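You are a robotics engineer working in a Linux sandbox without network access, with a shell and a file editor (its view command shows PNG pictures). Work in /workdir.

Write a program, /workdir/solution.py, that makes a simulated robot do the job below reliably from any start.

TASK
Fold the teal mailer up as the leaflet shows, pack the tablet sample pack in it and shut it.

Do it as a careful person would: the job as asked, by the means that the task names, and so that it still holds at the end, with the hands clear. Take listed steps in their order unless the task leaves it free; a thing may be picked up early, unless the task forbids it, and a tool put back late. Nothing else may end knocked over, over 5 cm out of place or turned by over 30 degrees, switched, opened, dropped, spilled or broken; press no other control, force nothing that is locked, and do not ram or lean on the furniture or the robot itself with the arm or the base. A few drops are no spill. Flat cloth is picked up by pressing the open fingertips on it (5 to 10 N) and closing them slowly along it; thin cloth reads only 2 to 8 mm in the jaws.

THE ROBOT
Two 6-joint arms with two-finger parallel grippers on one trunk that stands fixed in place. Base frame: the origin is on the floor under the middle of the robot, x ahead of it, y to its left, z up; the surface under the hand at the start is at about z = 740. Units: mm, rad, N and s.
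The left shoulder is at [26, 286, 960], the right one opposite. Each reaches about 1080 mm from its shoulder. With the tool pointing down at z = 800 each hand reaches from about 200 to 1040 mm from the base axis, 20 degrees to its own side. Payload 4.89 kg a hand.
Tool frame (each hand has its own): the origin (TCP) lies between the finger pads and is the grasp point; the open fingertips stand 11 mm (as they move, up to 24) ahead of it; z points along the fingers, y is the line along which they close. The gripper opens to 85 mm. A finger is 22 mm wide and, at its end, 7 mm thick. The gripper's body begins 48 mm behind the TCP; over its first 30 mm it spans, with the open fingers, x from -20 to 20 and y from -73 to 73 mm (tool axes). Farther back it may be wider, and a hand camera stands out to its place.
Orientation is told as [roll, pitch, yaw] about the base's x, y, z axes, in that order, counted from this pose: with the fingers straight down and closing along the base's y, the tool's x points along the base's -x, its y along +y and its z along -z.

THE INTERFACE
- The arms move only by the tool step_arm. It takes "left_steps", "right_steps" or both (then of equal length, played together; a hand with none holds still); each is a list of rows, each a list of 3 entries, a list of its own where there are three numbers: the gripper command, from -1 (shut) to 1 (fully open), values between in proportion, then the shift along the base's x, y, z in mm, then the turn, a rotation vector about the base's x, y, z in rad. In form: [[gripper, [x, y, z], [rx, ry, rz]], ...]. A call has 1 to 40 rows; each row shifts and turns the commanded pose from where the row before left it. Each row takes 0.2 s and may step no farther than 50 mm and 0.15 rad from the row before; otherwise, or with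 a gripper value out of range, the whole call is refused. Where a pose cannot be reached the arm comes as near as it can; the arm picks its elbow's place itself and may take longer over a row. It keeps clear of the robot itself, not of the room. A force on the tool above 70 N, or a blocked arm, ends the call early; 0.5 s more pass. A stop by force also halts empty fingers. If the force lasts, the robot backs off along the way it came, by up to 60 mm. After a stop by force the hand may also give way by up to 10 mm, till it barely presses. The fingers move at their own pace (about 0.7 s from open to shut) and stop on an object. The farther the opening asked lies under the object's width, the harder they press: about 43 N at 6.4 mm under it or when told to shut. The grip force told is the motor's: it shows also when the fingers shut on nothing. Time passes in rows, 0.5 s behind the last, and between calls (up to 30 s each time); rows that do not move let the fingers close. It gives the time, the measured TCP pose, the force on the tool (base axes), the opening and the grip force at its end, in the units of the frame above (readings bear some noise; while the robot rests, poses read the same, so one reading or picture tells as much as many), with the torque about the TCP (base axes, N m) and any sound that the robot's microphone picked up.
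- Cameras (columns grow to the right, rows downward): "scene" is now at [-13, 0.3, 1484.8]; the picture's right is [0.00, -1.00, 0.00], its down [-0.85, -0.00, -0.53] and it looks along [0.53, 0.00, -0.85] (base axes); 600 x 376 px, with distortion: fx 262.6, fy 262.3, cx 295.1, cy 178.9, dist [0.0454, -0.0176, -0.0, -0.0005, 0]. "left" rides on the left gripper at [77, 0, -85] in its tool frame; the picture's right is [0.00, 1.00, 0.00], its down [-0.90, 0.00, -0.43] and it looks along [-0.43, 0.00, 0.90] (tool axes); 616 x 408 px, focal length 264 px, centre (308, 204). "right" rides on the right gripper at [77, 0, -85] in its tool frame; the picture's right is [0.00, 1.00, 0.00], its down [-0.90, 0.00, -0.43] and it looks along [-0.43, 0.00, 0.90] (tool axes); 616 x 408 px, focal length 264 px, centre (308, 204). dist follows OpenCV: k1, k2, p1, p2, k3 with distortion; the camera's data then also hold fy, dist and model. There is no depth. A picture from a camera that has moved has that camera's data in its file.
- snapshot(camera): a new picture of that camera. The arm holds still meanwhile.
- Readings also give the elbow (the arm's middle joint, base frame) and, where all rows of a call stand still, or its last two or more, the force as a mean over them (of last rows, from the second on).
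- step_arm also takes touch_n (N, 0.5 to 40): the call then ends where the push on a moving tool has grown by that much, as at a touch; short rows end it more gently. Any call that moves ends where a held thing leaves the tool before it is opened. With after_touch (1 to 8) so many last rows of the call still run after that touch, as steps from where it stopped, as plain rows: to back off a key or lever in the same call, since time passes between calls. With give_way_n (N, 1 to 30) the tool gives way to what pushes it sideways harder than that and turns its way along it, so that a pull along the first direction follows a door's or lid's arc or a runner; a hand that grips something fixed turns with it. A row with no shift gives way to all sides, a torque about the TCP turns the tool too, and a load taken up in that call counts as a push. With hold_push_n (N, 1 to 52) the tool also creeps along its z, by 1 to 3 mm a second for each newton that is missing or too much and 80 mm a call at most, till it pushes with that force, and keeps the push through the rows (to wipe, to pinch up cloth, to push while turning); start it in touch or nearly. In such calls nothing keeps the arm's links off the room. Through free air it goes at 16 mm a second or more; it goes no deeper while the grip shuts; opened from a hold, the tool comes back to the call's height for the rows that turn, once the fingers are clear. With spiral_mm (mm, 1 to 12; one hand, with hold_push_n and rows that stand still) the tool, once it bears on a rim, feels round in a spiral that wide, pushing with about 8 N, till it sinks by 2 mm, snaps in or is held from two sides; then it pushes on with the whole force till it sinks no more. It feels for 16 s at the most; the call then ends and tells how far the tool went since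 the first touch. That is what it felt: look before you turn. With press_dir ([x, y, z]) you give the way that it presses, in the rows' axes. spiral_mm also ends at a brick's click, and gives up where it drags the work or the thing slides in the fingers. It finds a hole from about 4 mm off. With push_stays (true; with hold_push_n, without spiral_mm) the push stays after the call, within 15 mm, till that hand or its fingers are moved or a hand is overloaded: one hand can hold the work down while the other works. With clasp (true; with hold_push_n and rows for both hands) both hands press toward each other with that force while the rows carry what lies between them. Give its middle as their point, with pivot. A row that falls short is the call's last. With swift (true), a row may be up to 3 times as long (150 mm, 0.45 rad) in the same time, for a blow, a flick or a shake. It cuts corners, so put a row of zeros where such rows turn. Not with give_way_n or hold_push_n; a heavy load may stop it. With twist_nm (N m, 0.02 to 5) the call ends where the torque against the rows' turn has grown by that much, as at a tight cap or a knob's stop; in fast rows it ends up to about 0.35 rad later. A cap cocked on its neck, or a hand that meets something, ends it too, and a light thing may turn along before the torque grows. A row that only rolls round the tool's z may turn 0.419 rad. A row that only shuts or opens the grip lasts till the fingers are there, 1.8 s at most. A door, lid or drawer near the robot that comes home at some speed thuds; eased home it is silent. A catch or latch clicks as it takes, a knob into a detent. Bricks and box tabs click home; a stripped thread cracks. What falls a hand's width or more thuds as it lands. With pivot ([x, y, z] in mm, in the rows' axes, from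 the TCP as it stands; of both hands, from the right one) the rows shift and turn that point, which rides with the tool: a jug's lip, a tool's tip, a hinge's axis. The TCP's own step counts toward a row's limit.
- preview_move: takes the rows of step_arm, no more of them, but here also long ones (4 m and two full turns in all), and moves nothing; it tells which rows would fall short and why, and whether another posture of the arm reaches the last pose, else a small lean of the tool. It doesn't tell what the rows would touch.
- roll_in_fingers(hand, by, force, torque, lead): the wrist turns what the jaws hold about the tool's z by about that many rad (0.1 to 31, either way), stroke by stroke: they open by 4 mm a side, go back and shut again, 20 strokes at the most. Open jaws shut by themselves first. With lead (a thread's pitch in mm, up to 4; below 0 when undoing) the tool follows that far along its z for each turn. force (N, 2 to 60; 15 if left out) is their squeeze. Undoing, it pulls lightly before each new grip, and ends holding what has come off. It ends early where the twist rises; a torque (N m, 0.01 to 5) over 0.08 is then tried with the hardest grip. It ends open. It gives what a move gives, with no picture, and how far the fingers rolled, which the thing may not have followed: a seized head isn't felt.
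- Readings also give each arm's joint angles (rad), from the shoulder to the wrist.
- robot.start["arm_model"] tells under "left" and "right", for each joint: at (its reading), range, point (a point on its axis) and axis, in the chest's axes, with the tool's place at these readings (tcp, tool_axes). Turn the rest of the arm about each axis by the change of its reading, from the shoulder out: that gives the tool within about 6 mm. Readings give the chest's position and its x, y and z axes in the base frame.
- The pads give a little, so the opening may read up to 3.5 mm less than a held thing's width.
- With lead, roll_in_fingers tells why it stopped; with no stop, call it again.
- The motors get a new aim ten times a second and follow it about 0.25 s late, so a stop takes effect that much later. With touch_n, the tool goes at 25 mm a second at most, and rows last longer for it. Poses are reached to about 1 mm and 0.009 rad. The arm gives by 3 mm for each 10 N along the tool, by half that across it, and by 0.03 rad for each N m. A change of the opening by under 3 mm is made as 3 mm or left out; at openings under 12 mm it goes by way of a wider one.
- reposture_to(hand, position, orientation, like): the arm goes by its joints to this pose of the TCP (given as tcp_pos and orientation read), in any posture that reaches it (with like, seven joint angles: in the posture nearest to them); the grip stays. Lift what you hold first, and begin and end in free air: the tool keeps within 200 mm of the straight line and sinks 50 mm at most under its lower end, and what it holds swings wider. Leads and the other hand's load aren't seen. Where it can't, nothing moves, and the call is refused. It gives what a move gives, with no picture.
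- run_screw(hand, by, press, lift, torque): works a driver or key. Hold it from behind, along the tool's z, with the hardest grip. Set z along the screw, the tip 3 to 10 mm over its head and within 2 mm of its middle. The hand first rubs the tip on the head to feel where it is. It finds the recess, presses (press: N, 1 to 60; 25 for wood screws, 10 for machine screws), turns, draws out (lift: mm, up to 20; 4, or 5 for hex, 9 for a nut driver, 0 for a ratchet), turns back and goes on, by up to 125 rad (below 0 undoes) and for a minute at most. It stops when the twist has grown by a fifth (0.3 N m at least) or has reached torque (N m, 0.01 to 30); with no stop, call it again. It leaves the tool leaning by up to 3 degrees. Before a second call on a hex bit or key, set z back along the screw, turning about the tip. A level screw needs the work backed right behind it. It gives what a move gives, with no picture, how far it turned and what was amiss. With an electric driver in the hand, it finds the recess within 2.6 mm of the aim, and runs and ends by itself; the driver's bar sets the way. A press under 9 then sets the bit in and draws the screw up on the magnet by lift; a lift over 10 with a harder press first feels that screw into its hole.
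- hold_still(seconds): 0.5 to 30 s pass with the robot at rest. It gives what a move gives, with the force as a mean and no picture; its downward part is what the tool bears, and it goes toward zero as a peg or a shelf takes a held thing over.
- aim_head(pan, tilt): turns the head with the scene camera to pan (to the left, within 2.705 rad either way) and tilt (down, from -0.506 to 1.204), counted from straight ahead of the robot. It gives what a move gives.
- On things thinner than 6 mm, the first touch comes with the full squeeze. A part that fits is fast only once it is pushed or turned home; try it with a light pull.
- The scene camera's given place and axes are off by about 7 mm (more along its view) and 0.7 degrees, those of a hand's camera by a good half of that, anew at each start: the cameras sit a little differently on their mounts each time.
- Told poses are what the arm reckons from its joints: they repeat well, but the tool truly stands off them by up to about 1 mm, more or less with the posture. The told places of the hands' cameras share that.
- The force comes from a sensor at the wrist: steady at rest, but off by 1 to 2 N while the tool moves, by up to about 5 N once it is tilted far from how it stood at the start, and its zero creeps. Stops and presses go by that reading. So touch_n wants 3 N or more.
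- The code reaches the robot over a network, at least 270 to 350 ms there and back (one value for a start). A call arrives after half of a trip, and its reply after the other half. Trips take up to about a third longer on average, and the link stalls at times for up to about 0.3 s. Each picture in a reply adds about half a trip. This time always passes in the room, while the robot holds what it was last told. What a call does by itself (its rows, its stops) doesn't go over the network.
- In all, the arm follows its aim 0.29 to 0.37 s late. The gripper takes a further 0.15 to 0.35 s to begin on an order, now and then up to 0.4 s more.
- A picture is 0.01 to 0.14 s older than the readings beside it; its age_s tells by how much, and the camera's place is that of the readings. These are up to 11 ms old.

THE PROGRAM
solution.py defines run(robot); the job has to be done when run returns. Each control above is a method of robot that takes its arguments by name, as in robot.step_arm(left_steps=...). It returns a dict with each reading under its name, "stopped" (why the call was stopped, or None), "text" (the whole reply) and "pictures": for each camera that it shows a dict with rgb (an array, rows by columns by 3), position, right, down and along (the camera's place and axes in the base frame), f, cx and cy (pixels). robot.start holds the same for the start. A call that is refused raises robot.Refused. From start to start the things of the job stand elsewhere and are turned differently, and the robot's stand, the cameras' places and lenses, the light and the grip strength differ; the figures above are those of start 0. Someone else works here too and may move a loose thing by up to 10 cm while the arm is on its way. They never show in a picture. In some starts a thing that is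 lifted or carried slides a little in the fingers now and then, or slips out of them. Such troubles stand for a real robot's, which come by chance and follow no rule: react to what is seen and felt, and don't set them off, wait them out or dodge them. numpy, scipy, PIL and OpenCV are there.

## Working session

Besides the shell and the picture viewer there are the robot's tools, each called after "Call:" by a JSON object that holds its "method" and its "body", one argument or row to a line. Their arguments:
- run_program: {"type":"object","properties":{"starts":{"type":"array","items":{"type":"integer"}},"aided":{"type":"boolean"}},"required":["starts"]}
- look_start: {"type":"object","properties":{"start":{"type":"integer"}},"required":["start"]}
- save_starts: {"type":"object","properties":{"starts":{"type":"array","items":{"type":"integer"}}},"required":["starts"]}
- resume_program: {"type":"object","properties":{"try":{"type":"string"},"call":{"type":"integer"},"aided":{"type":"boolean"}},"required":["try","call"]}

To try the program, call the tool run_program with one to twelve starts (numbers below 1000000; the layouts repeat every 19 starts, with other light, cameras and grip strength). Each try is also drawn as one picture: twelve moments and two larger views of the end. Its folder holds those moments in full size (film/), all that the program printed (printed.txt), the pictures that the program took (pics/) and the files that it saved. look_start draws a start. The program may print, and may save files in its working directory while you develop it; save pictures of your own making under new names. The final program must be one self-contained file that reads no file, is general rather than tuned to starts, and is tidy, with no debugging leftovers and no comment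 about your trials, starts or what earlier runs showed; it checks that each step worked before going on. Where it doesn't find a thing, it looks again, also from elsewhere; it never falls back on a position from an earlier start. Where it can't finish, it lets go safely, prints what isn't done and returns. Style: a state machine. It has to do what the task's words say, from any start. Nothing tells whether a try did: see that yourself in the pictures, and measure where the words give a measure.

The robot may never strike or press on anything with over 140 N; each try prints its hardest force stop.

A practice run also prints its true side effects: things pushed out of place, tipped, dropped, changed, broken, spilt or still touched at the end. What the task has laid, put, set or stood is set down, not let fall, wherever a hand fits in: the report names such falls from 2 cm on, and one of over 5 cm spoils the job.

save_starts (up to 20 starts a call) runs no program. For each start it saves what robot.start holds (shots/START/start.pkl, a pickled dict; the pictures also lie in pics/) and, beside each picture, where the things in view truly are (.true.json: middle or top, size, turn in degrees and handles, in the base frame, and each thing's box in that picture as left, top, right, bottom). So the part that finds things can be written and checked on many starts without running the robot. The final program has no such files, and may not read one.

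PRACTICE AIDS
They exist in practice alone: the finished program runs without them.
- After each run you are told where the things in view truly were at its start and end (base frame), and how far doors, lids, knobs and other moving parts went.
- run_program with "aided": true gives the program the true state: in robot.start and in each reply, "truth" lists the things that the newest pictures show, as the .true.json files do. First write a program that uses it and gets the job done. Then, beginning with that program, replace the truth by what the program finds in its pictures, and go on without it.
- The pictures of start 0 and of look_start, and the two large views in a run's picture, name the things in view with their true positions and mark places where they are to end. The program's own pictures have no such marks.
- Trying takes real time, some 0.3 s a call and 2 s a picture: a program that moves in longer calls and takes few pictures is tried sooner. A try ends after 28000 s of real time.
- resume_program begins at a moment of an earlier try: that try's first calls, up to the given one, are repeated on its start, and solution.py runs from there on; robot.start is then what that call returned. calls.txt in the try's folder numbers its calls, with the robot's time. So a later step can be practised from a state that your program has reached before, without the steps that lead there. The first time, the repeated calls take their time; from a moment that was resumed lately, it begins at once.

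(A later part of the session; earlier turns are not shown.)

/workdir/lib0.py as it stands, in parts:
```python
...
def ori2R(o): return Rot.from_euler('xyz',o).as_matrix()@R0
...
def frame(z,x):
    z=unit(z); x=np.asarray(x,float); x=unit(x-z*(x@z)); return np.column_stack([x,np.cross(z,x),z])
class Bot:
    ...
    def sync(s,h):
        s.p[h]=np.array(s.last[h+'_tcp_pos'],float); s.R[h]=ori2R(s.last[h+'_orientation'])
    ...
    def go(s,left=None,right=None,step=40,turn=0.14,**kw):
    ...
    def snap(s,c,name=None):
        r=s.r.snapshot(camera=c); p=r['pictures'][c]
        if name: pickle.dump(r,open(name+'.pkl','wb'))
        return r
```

View /workdir/tmp/o7.png

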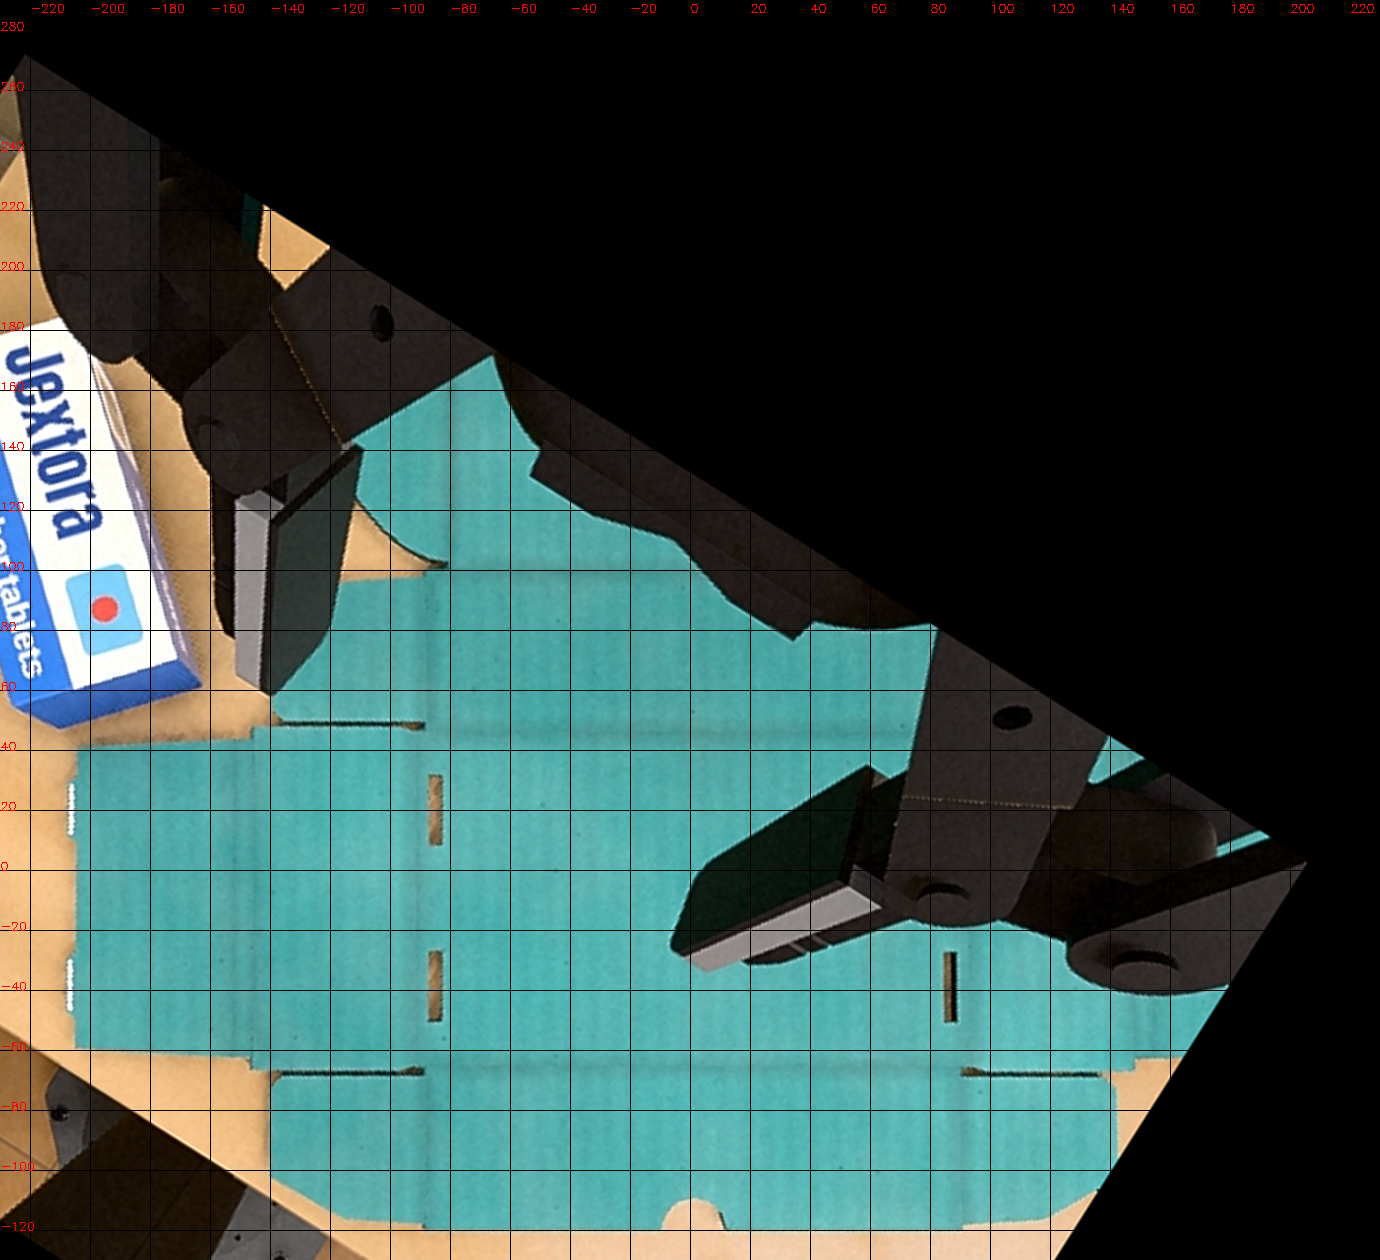

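View /workdir/tmp/o8.png

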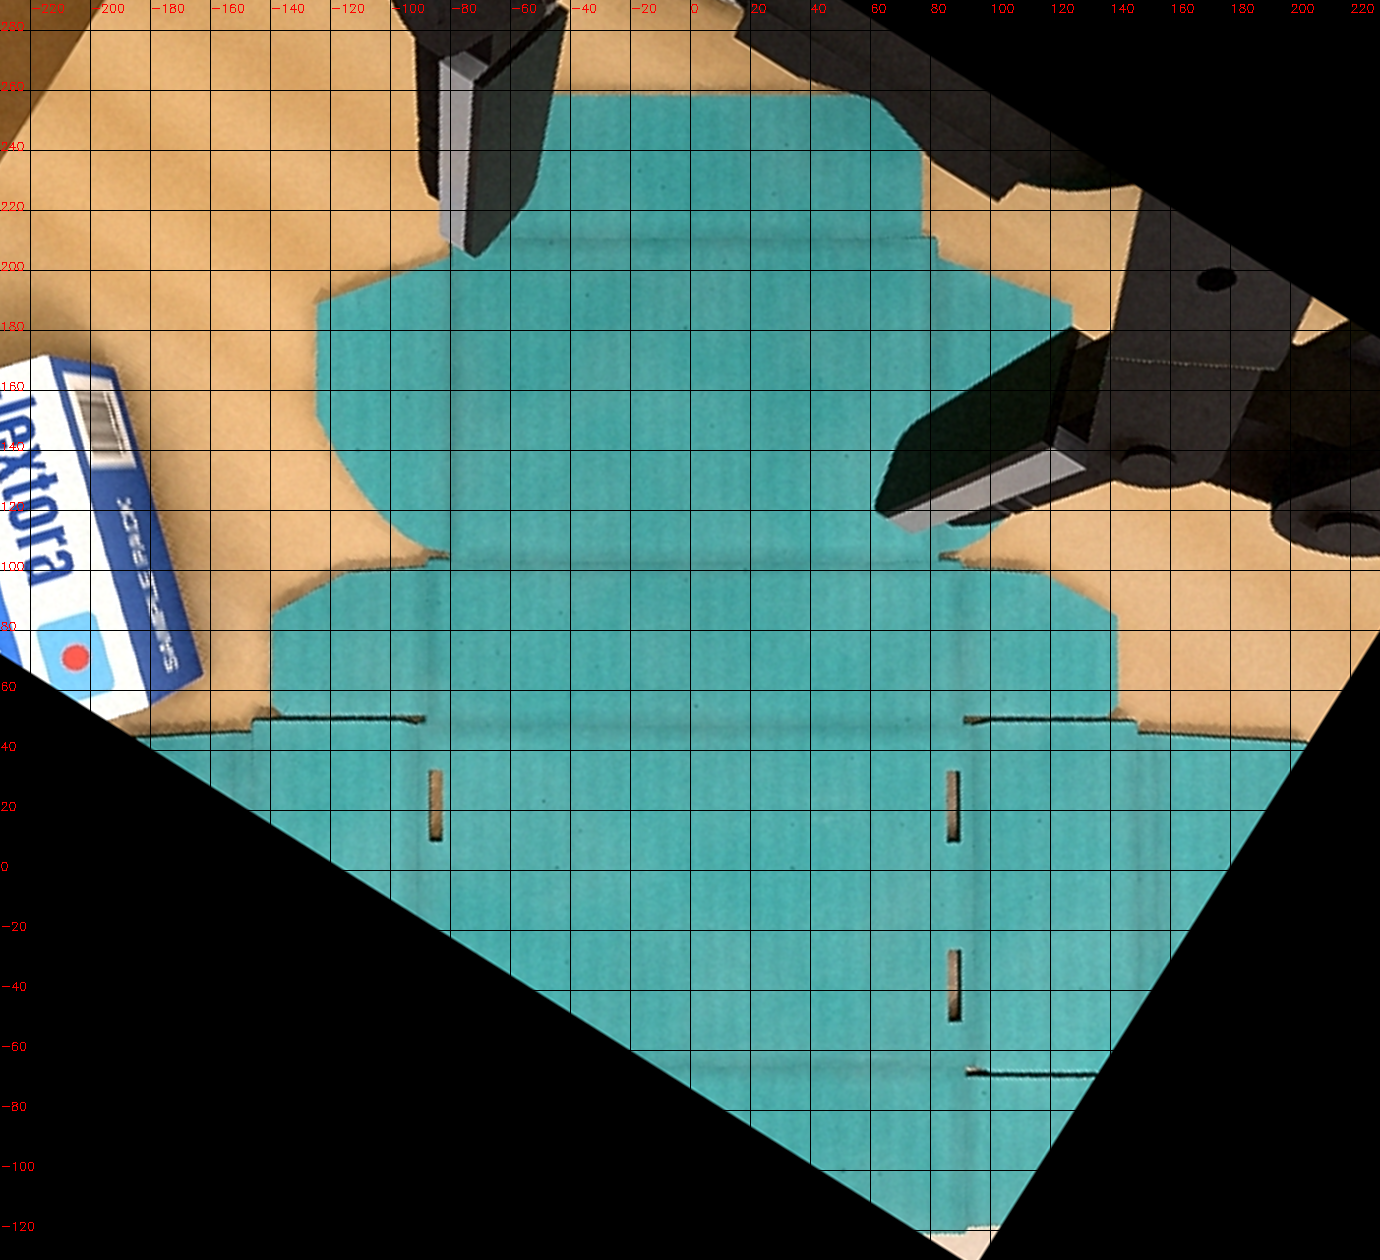

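View /workdir/tmp/c.png

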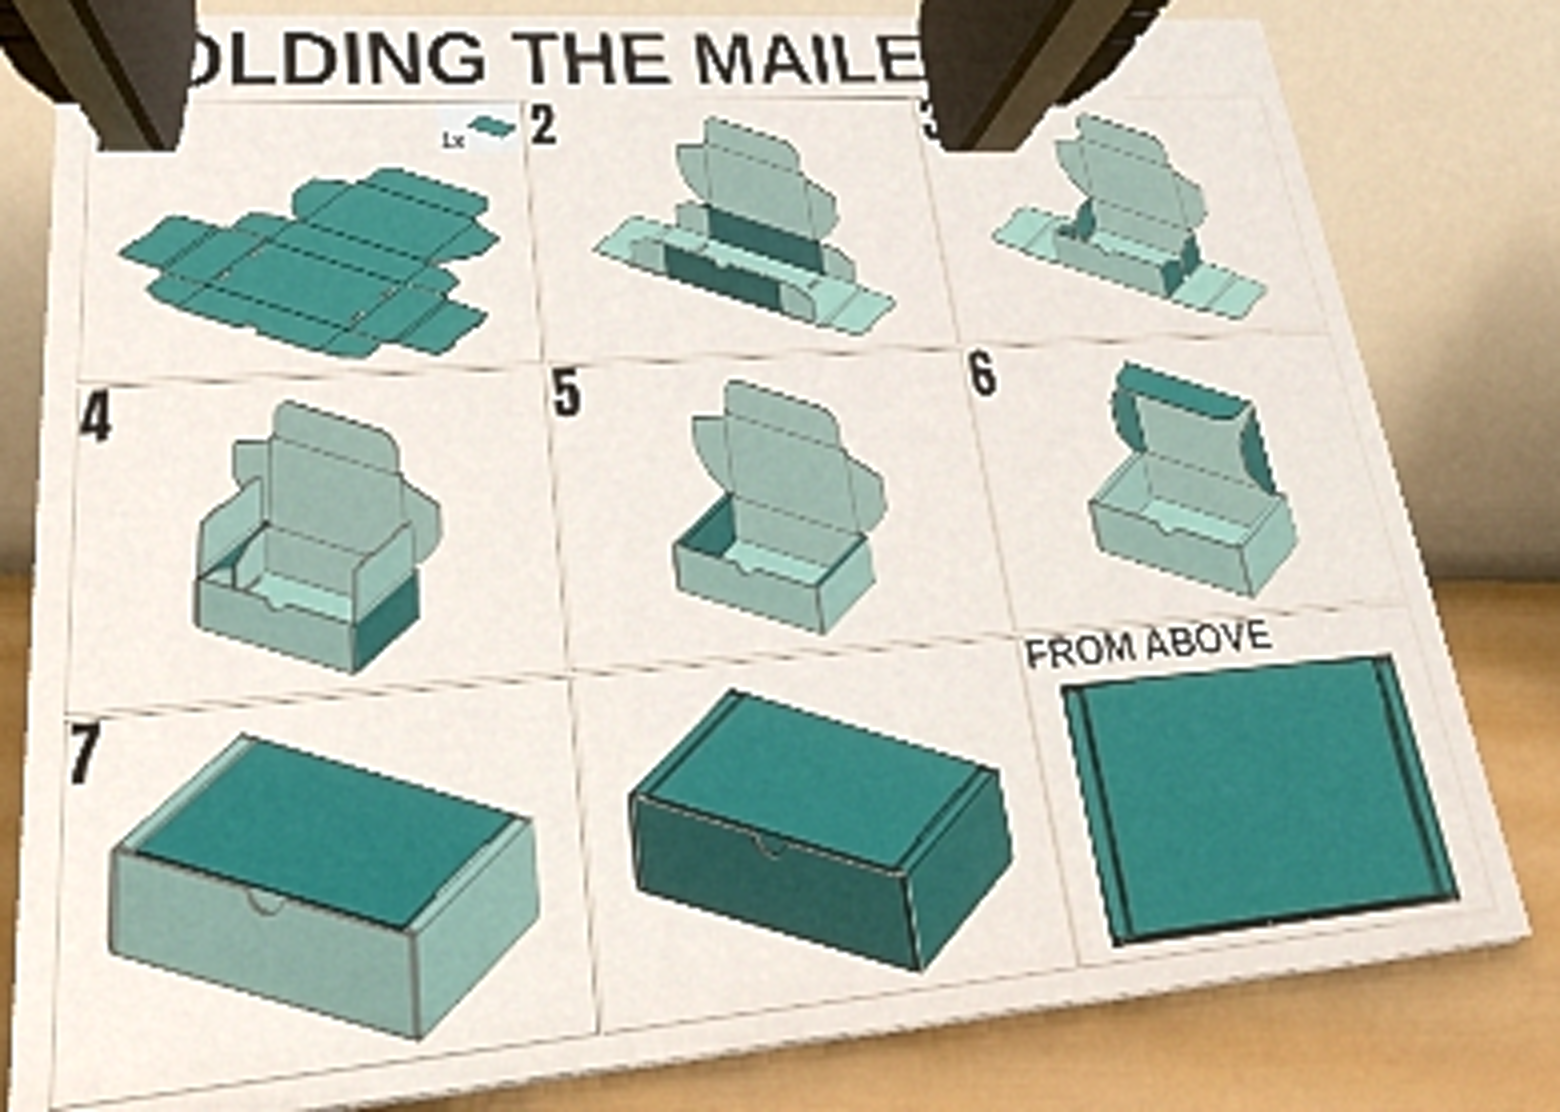

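```bash
cd /workdir; pip list 2>/dev/null; which gcc g++ cc; cat >> lib0.py <<'E'
def Rz(a): return Rot.from_euler('z',a,degrees=True).as_matrix()
def sind(a): return np.sin(np.radians(a))
def cosd(a): return np.cos(np.radians(a))
class M:
    def __init__(s,c,yaw): s.c=np.array([c[0],c[1],740.]); s.R=Rz(yaw)
    def P(s,*p): return s.c+s.R@np.array(p,float)
    def V(s,*p): return s.R@np.array(p,float)
    def L(s,p): return s.R.T@(np.array(p,float)-s.c)
    def tip(s,p,z,x,g=-1,off=(0,0,24)):
        R=frame(s.V(*z),s.V(*x)); return (s.P(*p)-R@np.array(off,float),R,g)
def angles(r):
    return {t['name'][12:]:t['now'] for t in r.get('truth',[]) if 'now' in t}
def mpose(r):
    for t in r.get('truth',[]):
        if t['name']=='teal mailer': return t['centre'],t['yaw'],t['tilt']
def show(b,m,h,tag=''):
    r=b.last; R=ori2R(r[h+'_orientation'])
    print(tag,'t',r['t'],h,'tip',np.round(m.L(np.array(r[h+'_tcp_pos'])+R[:,2]*24),1),'F',np.round(m.R.T@r[h+'_contact_force'],1),'w',r[h+'_gripper_width'],{k:v for k,v in angles(r).items() if abs(v)>.5},mpose(r))
E
cat lib0.py > solution.py; cat >> solution.py <<'E'
def run(robot):
    b=Bot(robot); m=M([461.8,-131],-57.9)
    # left holds, leaning to the left
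    zl=(sind(30),0,-cosd(30)); xl=(-1,0,0)
    zr=(0,0,-1); xr=(0,-1,0)
    b.go(left=[m.tip((-20,20,150),zl,xl)],right=[m.tip((40,-130,150),zr,xr)])
    b.go(left=[m.tip((-20,20,25),zl,xl)],right=[m.tip((40,-130,15),zr,xr)])
    show(b,m,'left');show(b,m,'right')
    b.go(left=[m.tip((-20,20,-5),zl,xl)],step=2,touch_n=4); show(b,m,'left','touch')
    b.go(left=[(b.p['left']-[0,0,3],)]); show(b,m,'left','press')
    b.go(right=[m.tip((40,-130,-5),zr,xr)],step=2,touch_n=3); show(b,m,'right','touch')
    print(b.last['text'])
    b.last=robot.hold_still(seconds=0.5); show(b,m,'right','still')
    b.snap('right'); b.last=b.snap('scene')
    for i in range(6):
        b.go(right=[(b.p['right']+[0,0,.5],)]); show(b,m,'right','up')
E
```

```text
which: no gcc in (/usr/local/sbin:/usr/local/bin:/usr/sbin:/usr/bin:/sbin:/bin)
which: no g++ in (/usr/local/sbin:/usr/local/bin:/usr/sbin:/usr/bin:/sbin:/bin)
which: no cc in (/usr/local/sbin:/usr/local/bin:/usr/sbin:/usr/bin:/sbin:/bin)
```

Call:
{"method": "run_program", "body": {
  "starts": [0],
  "aided": true
}}

```text
start 0: the program ran to its end; ended at 21 s after 14 calls; force stops 0; side effects: post is still touched; picture: runs/003_start0/film.png
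truly, at the start (base frame, mm): teal mailer middle [462.0, -131.0, 741.0], turned -58.0 degrees; tablet sample pack middle [451.0, 106.0, 754.0], turned -131.0 degrees; teal mailer inside top [465.0, -129.0, 743.0], turned -58.0 degrees; teal mailer left lid wing middle [549.0, 45.0, 741.0], turned to 0.0 degrees (shut 90.0, open 0.0); teal mailer tuck flap middle [669.0, 0.0, 741.0], turned to -0.0 degrees (shut 90.0, open 0.0); teal mailer right inner wall middle [559.0, -285.0, 741.0], turned to 0.0 degrees (shut 90.0, open 0.0); teal mailer right wall top middle [543.0, -260.0, 741.0], turned to 0.0 degrees (shut 90.0, open 0.0); teal mailer lid middle [602.0, -42.0, 741.0], turned to -0.0 degrees (shut 90.0, open 0.0); yellow plug middle [470.0, -544.0, 747.0], turned 0.0 degrees; teal mailer right front ear middle [453.0, -272.0, 741.0], turned to -0.0 degrees (shut 90.0, open 0.0); teal mailer right outer wall middle [526.0, -234.0, 741.0], turned to -0.0 degrees (shut 90.0, open 0.0); teal mailer left back ear middle [470.0, 10.0, 741.0], turned to 0.0 degrees (shut 90.0, open 0.0); teal mailer right back ear middle [593.0, -184.0, 741.0], turned to 0.0 degrees (shut 90.0, open 0.0); green plug middle [390.0, -544.0, 747.0], turned 0.0 degrees; red plug middle [430.0, -588.0, 747.0], turned 0.0 degrees; teal mailer back wall middle [533.0, -86.0, 741.0], turned to -0.0 degrees (shut 90.0, open 0.0)
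truly, at the end (base frame, mm): teal mailer middle [462.0, -131.0, 741.0], turned -58.0 degrees; tablet sample pack middle [451.0, 106.0, 754.0], turned -131.0 degrees; teal mailer inside top [465.0, -129.0, 743.0], turned -58.0 degrees; teal mailer front wall middle [391.0, -176.0, 742.0], turned to 0.0 degrees (shut 90.0, open 0.0); teal mailer back wall middle [533.0, -87.0, 741.0], turned to 0.0 degrees (shut 90.0, open 0.0); teal mailer right front ear middle [453.0, -273.0, 742.0], turned to -0.0 degrees (shut 90.0, open 0.0); teal mailer left outer wall middle [397.0, -29.0, 742.0], turned to 0.0 degrees (shut 90.0, open 0.0); teal mailer left back ear middle [471.0, 10.0, 742.0], turned to 0.0 degrees (shut 90.0, open 0.0); teal mailer left wall top middle [381.0, -3.0, 742.0], turned to -0.0 degrees (shut 90.0, open 0.0); teal mailer left front ear middle [331.0, -79.0, 742.0], turned to 0.0 degrees (shut 90.0, open 0.0); teal mailer lid middle [603.0, -43.0, 741.0], turned to -0.0 degrees (shut 90.0, open 0.0); teal mailer left inner wall middle [365.0, 23.0, 742.0], turned to -0.0 degrees (shut 90.0, open 0.0); teal mailer right outer wall middle [526.0, -234.0, 741.0], turned to 0.0 degrees (shut 90.0, open 0.0); teal mailer right back ear middle [593.0, -184.0, 742.0], turned to 0.0 degrees (shut 90.0, open 0.0); teal mailer left lid wing middle [549.0, 44.0, 741.0], turned to 0.0 degrees (shut 90.0, open 0.0); teal mailer right wall top middle [543.0, -260.0, 741.0], turned to -0.0 degrees (shut 90.0, open 0.0)
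truly, parts that move: teal mailer left lid wing turns from 90 (shut) to 0 (open) degrees: 0 at the start, 0 to 0 on the way, 0 at the end; teal mailer tuck flap turns from 90 (shut) to 0 (open) degrees: -0 at the start, -0 to -0 on the way, -0 at the end; teal mailer right inner wall turns from 90 (shut) to 0 (open) degrees: 0 at the start, 0 to 0 on the way, 0 at the end; teal mailer right wall top turns from 90 (shut) to 0 (open) degrees: 0 at the start, 0 to 0 on the way, -0 at the end; teal mailer lid turns from 90 (shut) to 0 (open) degrees: -0 at the start, -0 to -0 on the way, -0 at the end; teal mailer right front ear turns from 90 (shut) to 0 (open) degrees: -0 at the start, -0 to -0 on the way, -0 at the end; teal mailer right outer wall turns from 90 (shut) to 0 (open) degrees: -0 at the start, -0 to -0 on the way, 0 at the end; teal mailer left back ear turns from 90 (shut) to 0 (open) degrees: 0 at the start, 0 to 0 on the way, 0 at the end
 ([462.0, -131.0, 741.0], -58.0, 0)
 t 4.5 right tip [  39.8 -130.5   15.2] F [1.1 0.1 0.4] w 0.0 {} ([462.0, -131.0, 741.0], -58.0, 0)
stopped stopped in row 11 (left hand): the force on the tool changed by as much as was asked; the commanded pose now lies on the row's line, as far along as the tool got
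touch t 7.5 left tip [-19.4  20.4   9.3] F [-0.2  0.5  0. ] w 0.0 {} ([462.0, -131.0, 741.0], -58.0, 0)
press t 8.6 left tip [-19.5  20.5   9.1] F [-1.3  0.1  5.7] w 0.0 {} ([462.0, -131.0, 741.0], -58.0, 0)
stopped stopped in row 10 (right hand): the force on the tool changed by as much as was asked; the commanded pose now lies on the row's line, as far along as the tool got
touch t 11.5 right tip [  39.4 -130.6   -0.4] F [ 0.5 -0.4  0.7] w 0.0 {} ([462.0, -131.0, 741.0], -58.0, 0)
t: 11.5
left_tcp_pos: [462.3, -93.4, 770.0]
left_orientation: [0.0, -0.523, -1.012]
left_contact_force: [0.2, 0.2, 0.3]
left_ft_torque: [0.0, 0.02, -0.01]
left_gripper_width: 0.0
left_grip_force: 33.0
left_joint angles: [0.627, 0.681, 0.0, 2.044, 3.215, 1.382, -0.337]
left_elbow: [272.0, 257.1, 1290.1]
right_tcp_pos: [372.1, -233.8, 763.6]
right_orientation: [0.0, 0.0, 0.56]
right_contact_force: [-0.1, -0.6, 0.7]
right_ft_torque: [0.1, 0.02, 0.03]
right_gripper_width: 0.0
right_grip_force: 35.0
right_joint angles: [0.159, 0.239, 0.0, 2.545, 2.784, 1.571, -0.401]
right_elbow: [158.1, -397.0, 1372.9]
right joints allow a turn about the tool's z of: [3.316, -2.618]
chest position: [0.0, -0.2, 960.0]
chest axes: [[1.0, 0.0, 0.0], [0.0, 1.0, 0.0], [0.0, 0.0, 1.0]]
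head pan, tilt: [0.003, 1.014]
stopped in row 10 (right hand): the force on the tool changed by as much as was asked; the commanded pose now lies on the row's line, as far along as the tool got
still t 12.8 right tip [  39.4 -130.6   -0.4] F [ 0.3 -0.2  0.7] w 0.0 {} ([462.0, -131.0, 741.0], -58.0, 0)
up t 14.8 right tip [  39.5 -130.6   -0.4] F [ 0.1 -0.3  0.7] w 0.0 {} ([462.0, -131.0, 741.0], -58.0, 0)
up t 16.0 right tip [  39.3 -130.6    0.7] F [ 0.4 -0.   0.3] w 0.0 {} ([462.0, -131.0, 741.0], -58.0, 0)
up t 17.2 right tip [  39.3 -130.6    0.7] F [0.3 0.1 0.1] w 0.0 {} ([462.0, -131.0, 741.0], -58.0, 0)
up t 18.3 right tip [  39.4 -130.7    1.8] F [ 0.5 -0.2  0.3] w 0.0 {} ([462.0, -131.0, 741.0], -58.0, 0)
up t 19.5 right tip [  39.4 -130.6    1.8] F [ 0.6 -0.4  0.5] w 0.0 {} ([462.0, -131.0, 741.0], -58.0, 0)
up t 20.7 right tip [  39.3 -130.8    2.7] F [ 0.5 -0.3  0.4] w 0.0 {} ([462.0, -131.0, 741.0], -58.0, 0)
```

```bash
cd /workdir; ls -la --time-style=full-iso runs/003_start0 runs/003_start0/pics runs/002_start0 | head -60; head -c 600 runs/003_start0/printed.txt; python3 -c "
import numpy,scipy,cv2,PIL;print(numpy.__version__,scipy.__version__,cv2.__version__)
import pkgutil;print([m.name for m in pkgutil.iter_modules() if 'site-packages' in str(m.module_finder)])"
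```

```text
runs/002_start0:
total 7256
drwxr-xr-x 4 agent agent    4096 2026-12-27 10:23:14.013720028 +0000 .
drwxr-xr-x 4 agent agent    4096 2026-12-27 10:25:55.693712767 +0000 ..
-rw-r--r-- 1 agent agent     289 1970-01-01 00:00:00.000000000 +0000 calls.txt
drwxr-xr-x 2 agent agent    4096 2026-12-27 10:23:14.005720028 +0000 film
-rw-r--r-- 1 agent agent 1331826 1970-01-01 00:00:00.000000000 +0000 film.png
drwxr-xr-x 2 agent agent    4096 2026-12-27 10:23:03.907287044 +0000 pics
-rw-r--r-- 1 agent agent    5567 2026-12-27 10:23:03.932510325 +0000 printed.txt
-rw-r--r-- 1 agent agent  757530 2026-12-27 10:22:31.329295280 +0000 s1.pkl
-rw-r--r-- 1 agent agent  757484 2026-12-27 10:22:34.383302594 +0000 s2.pkl
-rw-r--r-- 1 agent agent  757484 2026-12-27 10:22:38.625487799 +0000 s3.pkl
-rw-r--r-- 1 agent agent  757535 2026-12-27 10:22:45.277721318 +0000 s4.pkl
-rw-r--r-- 1 agent agent  757538 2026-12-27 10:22:50.349421701 +0000 s5.pkl
-rw-r--r-- 1 agent agent  757538 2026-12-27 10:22:54.524639555 +0000 s6.pkl
-rw-r--r-- 1 agent agent  757572 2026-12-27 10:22:58.901422869 +0000 s7.pkl
-rw-r--r-- 1 agent agent  757483 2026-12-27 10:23:03.932510325 +0000 s8.pkl
-rw-r--r-- 1 agent agent    2879 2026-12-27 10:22:23.811044935 +0000 solution.py

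runs/003_start0:
total 1172
drwxr-xr-x 4 agent agent    4096 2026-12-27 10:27:58.841707236 +0000 .
drwxr-xr-x 4 agent agent    4096 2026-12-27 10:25:55.693712767 +0000 ..
-rw-r--r-- 1 agent agent     255 1970-01-01 00:00:00.000000000 +0000 calls.txt
drwxr-xr-x 2 agent agent    4096 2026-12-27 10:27:58.825707237 +0000 film
-rw-r--r-- 1 agent agent 1171316 1970-01-01 00:00:00.000000000 +0000 film.png
drwxr-xr-x 2 agent agent    4096 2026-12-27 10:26:36.648126965 +0000 pics
-rw-r--r-- 1 agent agent    2560 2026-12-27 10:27:01.617966151 +0000 printed.txt
-rw-r--r-- 1 agent agent    3835 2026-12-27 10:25:55.700236689 +0000 solution.py

runs/003_start0/pics:
total 1704
drwxr-xr-x 2 agent agent   4096 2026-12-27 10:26:36.648126965 +0000 .
drwxr-xr-x 4 agent agent   4096 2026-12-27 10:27:58.841707236 +0000 ..
-rw-r--r-- 1 agent agent    195 1970-01-01 00:00:00.000000000 +0000 000_left.json
-rw-r--r-- 1 agent agent 303857 1970-01-01 00:00:00.000000000 +0000 000_left.png
-rw-r--r-- 1 agent agent    193 1970-01-01 00:00:00.000000000 +0000 000_right.json
-rw-r--r-- 1 agent agent 411479 1970-01-01 00:00:00.000000000 +0000 000_right.png
-rw-r--r-- 1 agent agent    268 1970-01-01 00:00:00.000000000 +0000 000_scene.json
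-rw-r--r-- 1 agent agent 305682 1970-01-01 00:00:00.000000000 +0000 000_scene.png
-rw-r--r-- 1 agent agent    192 1970-01-01 00:00:00.000000000 +0000 009_right.json
-rw-r--r-- 1 agent agent 375435 1970-01-01 00:00:00.000000000 +0000 009_right.png
-rw-r--r-- 1 agent agent    268 1970-01-01 00:00:00.000000000 +0000 010_scene.json
-rw-r--r-- 1 agent agent 308505 1970-01-01 00:00:00.000000000 +0000 010_scene.png
 t 4.5 left tip [-19.9  20.7  25.2] F [0.1 0.  0.1] w 0.0 {} ([462.0, -131.0, 741.0], -58.0, 0)
 t 4.5 right tip [  39.8 -130.5   15.2] F [1.1 0.1 0.4] w 0.0 {} ([462.0, -131.0, 741.0], -58.0, 0)
stopped stopped in row 11 (left hand): the force on the tool changed by as much as was asked; the commanded pose now lies on the row's line, as far along as the tool got
touch t 7.5 left tip [-19.4  20.4   9.3] F [-0.2  0.5  0. ] w 0.0 {} ([462.0, -131.0, 741.0], -58.0, 0)
press t 8.6 left tip [-19.5  20.5   9.1] F [-1.3  0.1  5.7] w 0.0 {} ([462.0, -131.0, 741.0], -58.0, 0)
stopped stopped in row 10 2.3.5 1.16.1 4.12.0
['OpenGL', 'PIL', 'absl', 'etils', 'fsspec', 'glfw', 'importlib_resources', 'mujoco', 'numpy', 'scipy', 'typing_extensions', 'zipp']
```

View /workdir/runs/003_start0/film.png

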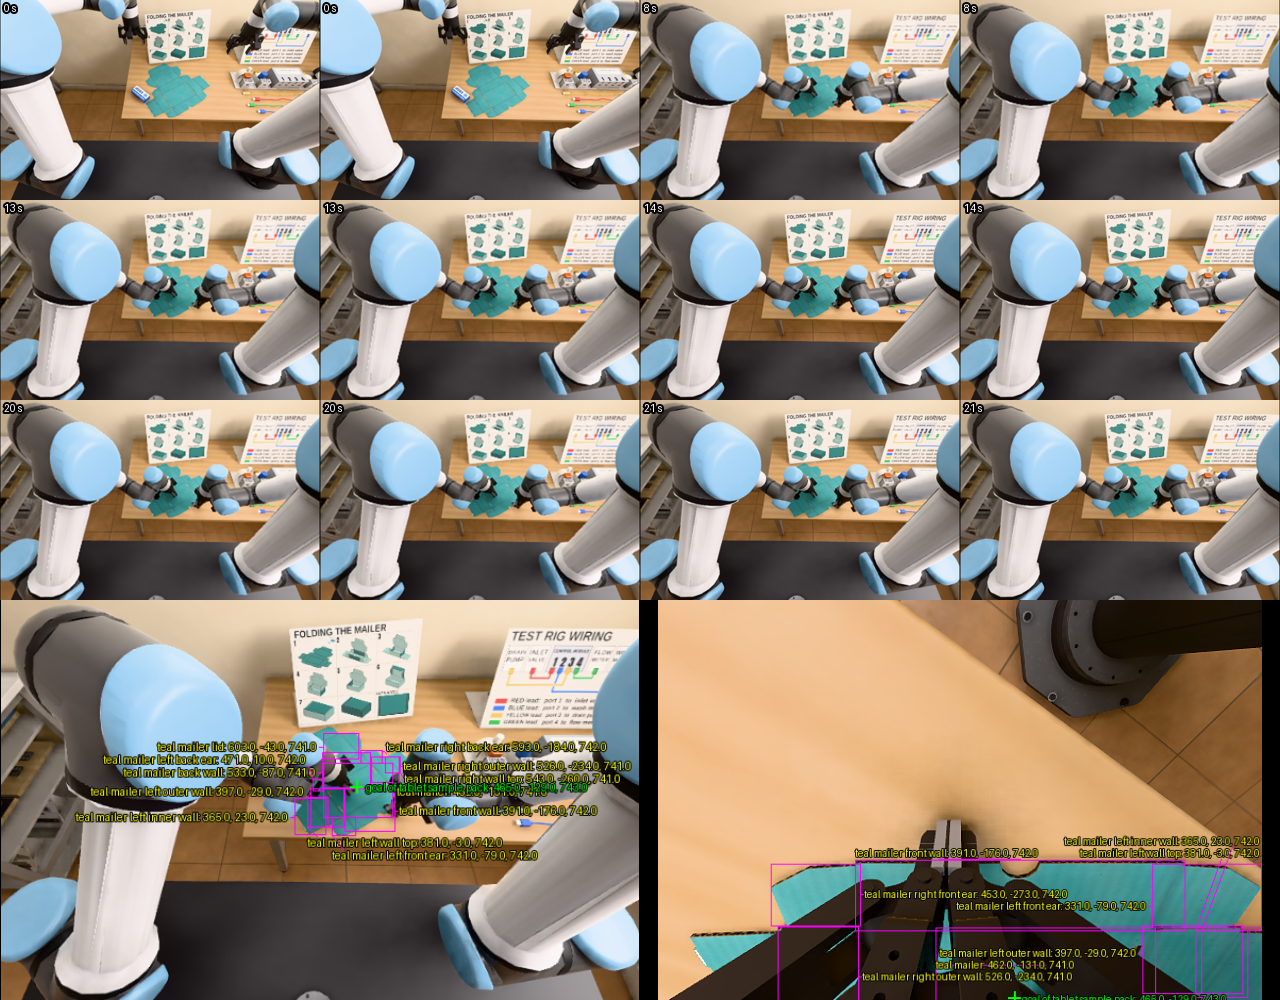

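```bash
cd /workdir; cat lib0.py > solution.py; cat >> solution.py <<'E'
def run(robot):
    b=Bot(robot); m=M([461.8,-131],-57.9)
    zr=(0,0,-1); xr=(0,-1,0)
    b.go(left=[(None,)]*3,hold_push_n=20,push_stays=True); show(b,m,'left','hold')
    b.go(right=[m.tip((40,-130,0.6),zr,xr)]); show(b,m,'right')
    b.go(right=[m.tip((40,-115,0.6),zr,xr)],step=1.5,touch_n=3); show(b,m,'right','edge')
    for i in range(3):
        b.go(right=[(None,)]*(3 if i==0 else 0)+[(b.p['right']+[0,0,12],)],step=2,hold_push_n=5,press_dir=m.V(0,1,0).tolist()); b.sync('right'); show(b,m,'right','up')
    show(b,m,'left')
    b.last=b.snap('right')
E
```

```text
(no output)
```

Call:
{"method": "resume_program", "body": {
  "try": "003_start0",
  "call": 8,
  "aided": true
}}

```text
start 0: the program ran to its end; ended at 27 s after 7 calls; force stops 0; side effects: post is still touched; picture: runs/004_start0/film.png
truly, at the start (base frame, mm): teal mailer middle [462.0, -131.0, 741.0], turned -58.0 degrees; tablet sample pack middle [451.0, 106.0, 754.0], turned -131.0 degrees; teal mailer inside top [465.0, -129.0, 743.0], turned -58.0 degrees; teal mailer left lid wing middle [549.0, 45.0, 741.0], turned to 0.0 degrees (shut 90.0, open 0.0); teal mailer tuck flap middle [669.0, 0.0, 741.0], turned to -0.0 degrees (shut 90.0, open 0.0); teal mailer right inner wall middle [559.0, -285.0, 741.0], turned to 0.0 degrees (shut 90.0, open 0.0); teal mailer right wall top middle [543.0, -260.0, 741.0], turned to 0.0 degrees (shut 90.0, open 0.0); teal mailer lid middle [602.0, -42.0, 741.0], turned to -0.0 degrees (shut 90.0, open 0.0); yellow plug middle [470.0, -544.0, 747.0], turned 0.0 degrees; teal mailer right front ear middle [453.0, -272.0, 741.0], turned to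 -0.0 degrees (shut 90.0, open 0.0); teal mailer right outer wall middle [526.0, -234.0, 741.0], turned to -0.0 degrees (shut 90.0, open 0.0); teal mailer left back ear middle [470.0, 10.0, 741.0], turned to 0.0 degrees (shut 90.0, open 0.0); teal mailer right back ear middle [593.0, -184.0, 741.0], turned to 0.0 degrees (shut 90.0, open 0.0); green plug middle [390.0, -544.0, 747.0], turned 0.0 degrees; red plug middle [430.0, -588.0, 747.0], turned 0.0 degrees; teal mailer back wall middle [533.0, -86.0, 741.0], turned to -0.0 degrees (shut 90.0, open 0.0)
truly, at the end (base frame, mm): teal mailer middle [464.0, -134.0, 741.0], turned -58.0 degrees; tablet sample pack middle [451.0, 106.0, 754.0], turned -131.0 degrees; teal mailer inside top [468.0, -132.0, 743.0], turned -58.0 degrees; teal mailer front wall middle [393.0, -179.0, 742.0], turned to 1.4 degrees (shut 90.0, open 0.0); teal mailer back wall middle [535.0, -89.0, 741.0], turned to 0.0 degrees (shut 90.0, open 0.0); teal mailer left outer wall middle [399.0, -31.0, 741.0], turned to 0.0 degrees (shut 90.0, open 0.0); teal mailer right front ear middle [456.0, -275.0, 742.0], turned to -0.0 degrees (shut 90.0, open 0.0); teal mailer left back ear middle [472.0, 8.0, 742.0], turned to 0.0 degrees (shut 90.0, open 0.0); teal mailer left wall top middle [383.0, -5.0, 742.0], turned to -0.0 degrees (shut 90.0, open 0.0); teal mailer left front ear middle [333.0, -81.0, 742.0], turned to 0.0 degrees (shut 90.0, open 0.0); teal mailer right outer wall middle [529.0, -236.0, 741.0], turned to 0.0 degrees (shut 90.0, open 0.0); teal mailer lid middle [605.0, -44.0, 742.0], turned to -0.0 degrees (shut 90.0, open 0.0); teal mailer left inner wall middle [367.0, 20.0, 742.0], turned to -0.0 degrees (shut 90.0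, open 0.0); teal mailer right back ear middle [595.0, -186.0, 742.0], turned to 0.0 degrees (shut 90.0, open 0.0); teal mailer left lid wing middle [551.0, 42.0, 741.0], turned to 0.0 degrees (shut 90.0, open 0.0); teal mailer right wall top middle [546.0, -262.0, 742.0], turned to -0.0 degrees (shut 90.0, open 0.0)
truly, parts that move: teal mailer left lid wing turns from 90 (shut) to 0 (open) degrees: 0 at the start, 0 to 0 on the way, 0 at the end; teal mailer tuck flap turns from 90 (shut) to 0 (open) degrees: -0 at the start, -0 to -0 on the way, -0 at the end; teal mailer right inner wall turns from 90 (shut) to 0 (open) degrees: 0 at the start, 0 to 0 on the way, 0 at the end; teal mailer right wall top turns from 90 (shut) to 0 (open) degrees: 0 at the start, 0 to 0 on the way, -0 at the end; teal mailer lid turns from 90 (shut) to 0 (open) degrees: -0 at the start, -0 to -0 on the way, -0 at the end; teal mailer right front ear turns from 90 (shut) to 0 (open) degrees: -0 at the start, -0 to -0 on the way, -0 at the end; teal mailer right outer wall turns from 90 (shut) to 0 (open) degrees: -0 at the start, -0 to -0 on the way, 0 at the end; teal mailer left back ear turns from 90 (shut) to 0 (open) degrees: 0 at the start, 0 to 0 on the way, 0 at the end
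hold t 15.2 left tip [-16.9  20.9   8.7] F [-8.7 -0.7 17.8] w 0.0 {} ([463.0, -133.0, 741.0], -58.0, 0)
 t 16.4 right tip [  40.3 -130.4    0. ] F [ 0.3 -0.3  0.7] w 0.0 {} ([463.0, -133.0, 741.0], -58.0, 0)
stopped stopped in row 8 (right hand): the force on the tool changed by as much as was asked; the commanded pose now lies on the row's line, as far along as the tool got
edge t 18.9 right tip [  40.1 -122.4    0.6] F [ 0.4 -0.9  0. ] w 0.0 {} ([464.0, -133.0, 741.0], -58.0, 0)
up t 21.7 right tip [  40.4 -117.9   12.9] F [ 0.7 -0.7  0.4] w 0.0 {'front wall': 1.4} ([464.0, -134.0, 741.0], -58.0, 0)
up t 23.8 right tip [  40.7 -111.6   24.4] F [ 1.  -0.8 -0.4] w 0.0 {'front wall': 1.4} ([464.0, -134.0, 741.0], -58.0, 0)
up t 26.0 right tip [  40.4 -105.1   36.6] F [ 0.3 -0.4  0.7] w 0.0 {'front wall': 1.4} ([464.0, -134.0, 741.0], -58.0, 0)
 t 26.0 left tip [-16.3  21.2   8.8] F [-8.4  1.6 18.6] w 0.0 {'front wall': 1.4} ([464.0, -134.0, 741.0], -58.0, 0)
```

```bash
cd /workdir; ls -la --time-style=full-iso runs/004_start0 | cut -c30-; cat runs/004_start0/calls.txt | tail -8; cat lib0.py > solution.py; cat >> solution.py <<'E'
def run(robot):
    import time
    b=Bot(robot); m=M([464.2,-133.8],-57.9)
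    zr=(0,0,-1); xr=(0,-1,0)
    def arc(a,push,z0=0.3): return (40,-56.5-11-(55-push)*cosd(a),z0+55*sind(a))
    b.go(right=[m.tip((40,-130,15),zr,xr),m.tip((40,-128,0.3),zr,xr)],step=10); show(b,m,'right')
    b.go(right=[m.tip(arc(0,1.5),zr,xr)],step=3); show(b,m,'right','edge')
    for a in (2,4,7,10,15,20,30):
        b.go(right=[m.tip(arc(a,1.5),zr,xr)],step=1.5); show(b,m,'right','up %d'%a)
        if a>5 and angles(b.last)['front wall']<a-5: break
    else:
        return
    print('pad')
    t=8
    zr=(0,sind(t),-cosd(t)); xr=(1,0,0)
    sg=np.sign(frame(zr,xr)[1,1])
    off=(0,-sg*20,22.5)
    g=40/42.5-1
    def arc(a,push,z0=1.2): return (40,-56.5-(55-push)*cosd(a),z0+55*sind(a))
    b.go(right=[m.tip((40,-130,40),zr,xr,g,off),m.tip((40,-120,8),zr,xr,g,off)]); show(b,m,'right')
    b.go(right=[m.tip((40,-120,-4),zr,xr,g,off)],step=2,touch_n=3); show(b,m,'right','table')
    R=b.R['right']; z0=m.L(b.p['right']+R@np.array(off))[2]+.3; print('z0',z0)
    b.go(right=[m.tip(arc(0,1.5,z0),zr,xr,g,off)],step=3); show(b,m,'right','edge')
    for a in (2,4,7,10,15,20,30):
        b.go(right=[m.tip(arc(a,1.5,z0),zr,xr,g,off)],step=1.5); show(b,m,'right','up %d'%a)
        if a>5 and angles(b.last)['front wall']<a-5: break
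E
```

```text
096 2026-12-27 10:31:32.313697650 +0000 .
096 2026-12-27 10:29:22.345703486 +0000 ..
274 1970-01-01 00:00:00.000000000 +0000 calls.txt
096 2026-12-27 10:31:32.305697650 +0000 film
357 1970-01-01 00:00:00.000000000 +0000 film.png
096 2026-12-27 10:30:44.063035821 +0000 pics
972 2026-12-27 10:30:41.593699927 +0000 printed.txt
566 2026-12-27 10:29:22.354244639 +0000 solution.py
8 13.5 s snapshot
9 15.2 s step_arm
10 16.4 s step_arm
11 18.9 s step_arm
12 21.7 s step_arm
13 23.8 s step_arm
14 26.0 s step_arm
15 26.4 s snapshot
```

Call:
{"method": "resume_program", "body": {
  "try": "004_start0",
  "call": 15,
  "aided": true
}}

```text
start 0: the program ran to its end; ended at 47 s after 12 calls; force stops 0; side effects: post is still touched; picture: runs/005_start0/film.png
truly, at the start (base frame, mm): teal mailer middle [462.0, -131.0, 741.0], turned -58.0 degrees; tablet sample pack middle [451.0, 106.0, 754.0], turned -131.0 degrees; teal mailer inside top [465.0, -129.0, 743.0], turned -58.0 degrees; teal mailer left lid wing middle [549.0, 45.0, 741.0], turned to 0.0 degrees (shut 90.0, open 0.0); teal mailer tuck flap middle [669.0, 0.0, 741.0], turned to -0.0 degrees (shut 90.0, open 0.0); teal mailer right inner wall middle [559.0, -285.0, 741.0], turned to 0.0 degrees (shut 90.0, open 0.0); teal mailer right wall top middle [543.0, -260.0, 741.0], turned to 0.0 degrees (shut 90.0, open 0.0); teal mailer lid middle [602.0, -42.0, 741.0], turned to -0.0 degrees (shut 90.0, open 0.0); yellow plug middle [470.0, -544.0, 747.0], turned 0.0 degrees; teal mailer right front ear middle [453.0, -272.0, 741.0], turned to -0.0 degrees (shut 90.0, open 0.0); teal mailer right outer wall middle [526.0, -234.0, 741.0], turned to -0.0 degrees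 (shut 90.0, open 0.0); teal mailer left back ear middle [470.0, 10.0, 741.0], turned to 0.0 degrees (shut 90.0, open 0.0); teal mailer right back ear middle [593.0, -184.0, 741.0], turned to 0.0 degrees (shut 90.0, open 0.0); green plug middle [390.0, -544.0, 747.0], turned 0.0 degrees; red plug middle [430.0, -588.0, 747.0], turned 0.0 degrees; teal mailer back wall middle [533.0, -86.0, 741.0], turned to -0.0 degrees (shut 90.0, open 0.0)
truly, at the end (base frame, mm): teal mailer middle [465.0, -134.0, 741.0], turned -57.0 degrees; teal mailer inside top [468.0, -132.0, 743.0], turned -57.0 degrees; teal mailer front wall middle [394.0, -179.0, 742.0], turned to 0.5 degrees (shut 90.0, open 0.0); teal mailer back wall middle [536.0, -89.0, 741.0], turned to 0.0 degrees (shut 90.0, open 0.0); teal mailer right front ear middle [457.0, -275.0, 742.0], turned to -0.0 degrees (shut 90.0, open 0.0); teal mailer left outer wall middle [400.0, -32.0, 741.0], turned to 0.0 degrees (shut 90.0, open 0.0); teal mailer left back ear middle [473.0, 7.0, 742.0], turned to 0.0 degrees (shut 90.0, open 0.0); teal mailer left wall top middle [383.0, -6.0, 742.0], turned to -0.0 degrees (shut 90.0, open 0.0); teal mailer right outer wall middle [530.0, -236.0, 741.0], turned to 0.0 degrees (shut 90.0, open 0.0); teal mailer left front ear middle [333.0, -82.0, 742.0], turned to 0.0 degrees (shut 90.0, open 0.0); teal mailer right wall top middle [547.0, -262.0, 742.0], turned to -0.0 degrees (shut 90.0, open 0.0); teal mailer lid middle [605.0, -45.0, 742.0], turned to -0.0 degrees (shut 90.0, open 0.0); teal mailer left inner wall middle [367.0, 19.0, 742.0], turned to -0.0 degrees (shut 90.0, open 0.0); teal mailer right back ear middle [596.0, -186.0, 742.0], turned to 0.0 degrees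 (shut 90.0, open 0.0); teal mailer left lid wing middle [551.0, 42.0, 742.0], turned to 0.0 degrees (shut 90.0, open 0.0); teal mailer right inner wall middle [563.0, -288.0, 742.0], turned to -0.0 degrees (shut 90.0, open 0.0)
truly, parts that move: teal mailer left lid wing turns from 90 (shut) to 0 (open) degrees: 0 at the start, 0 to 0 on the way, 0 at the end; teal mailer tuck flap turns from 90 (shut) to 0 (open) degrees: -0 at the start, -0 to -0 on the way, -0 at the end; teal mailer right inner wall turns from 90 (shut) to 0 (open) degrees: 0 at the start, 0 to 0 on the way, -0 at the end; teal mailer right wall top turns from 90 (shut) to 0 (open) degrees: 0 at the start, 0 to 0 on the way, -0 at the end; teal mailer lid turns from 90 (shut) to 0 (open) degrees: -0 at the start, -0 to -0 on the way, -0 at the end; teal mailer right front ear turns from 90 (shut) to 0 (open) degrees: -0 at the start, -0 to -0 on the way, -0 at the end; teal mailer right outer wall turns from 90 (shut) to 0 (open) degrees: -0 at the start, -0 to -0 on the way, 0 at the end; teal mailer left back ear turns from 90 (shut) to 0 (open) degrees: 0 at the start, 0 to 0 on the way, 0 at the end
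 t 28.7 right tip [  39.7 -128.2    0.6] F [ 0.6 -0.2  1.4] w 0.0 {'front wall': 1.4} ([464.0, -134.0, 741.0], -58.0, 0)
edge t 30.2 right tip [  40.4 -122.3   -0.4] F [ 0.8 -3.6  0.7] w 0.0 {'front wall': 1.0} ([464.0, -134.0, 741.0], -58.0, 0)
up 2 t 31.6 right tip [  39.9 -122.5    1.4] F [ 1.9 -4.   0.4] w 0.0 {'front wall': 1.8} ([464.0, -134.0, 741.0], -58.0, 0)
up 4 t 32.9 right tip [  40.1 -122.1    4. ] F [ 0.9 -3.4  0.7] w 0.0 {'front wall': 1.7} ([464.0, -134.0, 741.0], -58.0, 0)
up 7 t 34.3 right tip [  40.  -121.4    6.6] F [ 0.7 -0.8  0.1] w 0.0 {'front wall': 1.3} ([465.0, -134.0, 741.0], -58.0, 0)
pad
 t 37.9 right tip [  40.1 -100.5    8.4] F [ 0.1 -0.2  0.8] w 40.2 {'front wall': 1.3} ([465.0, -134.0, 741.0], -58.0, 0)
stopped stopped in row 6 (right hand): the force on the tool changed by as much as was asked; the commanded pose now lies on the row's line, as far along as the tool got
table t 39.8 right tip [  40.5 -101.     1.8] F [ 0.  -0.4  1. ] w 40.2 {'front wall': 1.3} ([465.0, -134.0, 741.0], -58.0, 0)
z0 0.8461553568517275
edge t 41.6 right tip [ 39.6 -90.7   1.7] F [-0.3 -4.   2. ] w 40.6 {'front wall': 0.6} ([465.0, -134.0, 741.0], -58.0, 0)
up 2 t 43.0 right tip [ 39.8 -90.4   3.1] F [-0.1 -3.5 -0.2] w 40.6 {'front wall': 2.0} ([465.0, -134.0, 741.0], -57.0, 0)
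up 4 t 44.4 right tip [ 39.5 -90.5   5. ] F [ 1.7 -3.4 -1.1] w 40.6 {'front wall': 3.6} ([465.0, -134.0, 741.0], -57.0, 0)
up 7 t 45.7 right tip [ 39.8 -90.2   7.5] F [-0.1 -3.7 -1.5] w 40.6 {'front wall': 5.9} ([465.0, -134.0, 741.0], -57.0, 0)
up 10 t 47.1 right tip [ 40.3 -88.7  12. ] F [ 0.2 -0.6  0.4] w 40.2 {} ([465.0, -134.0, 741.0], -57.0, 0)
```

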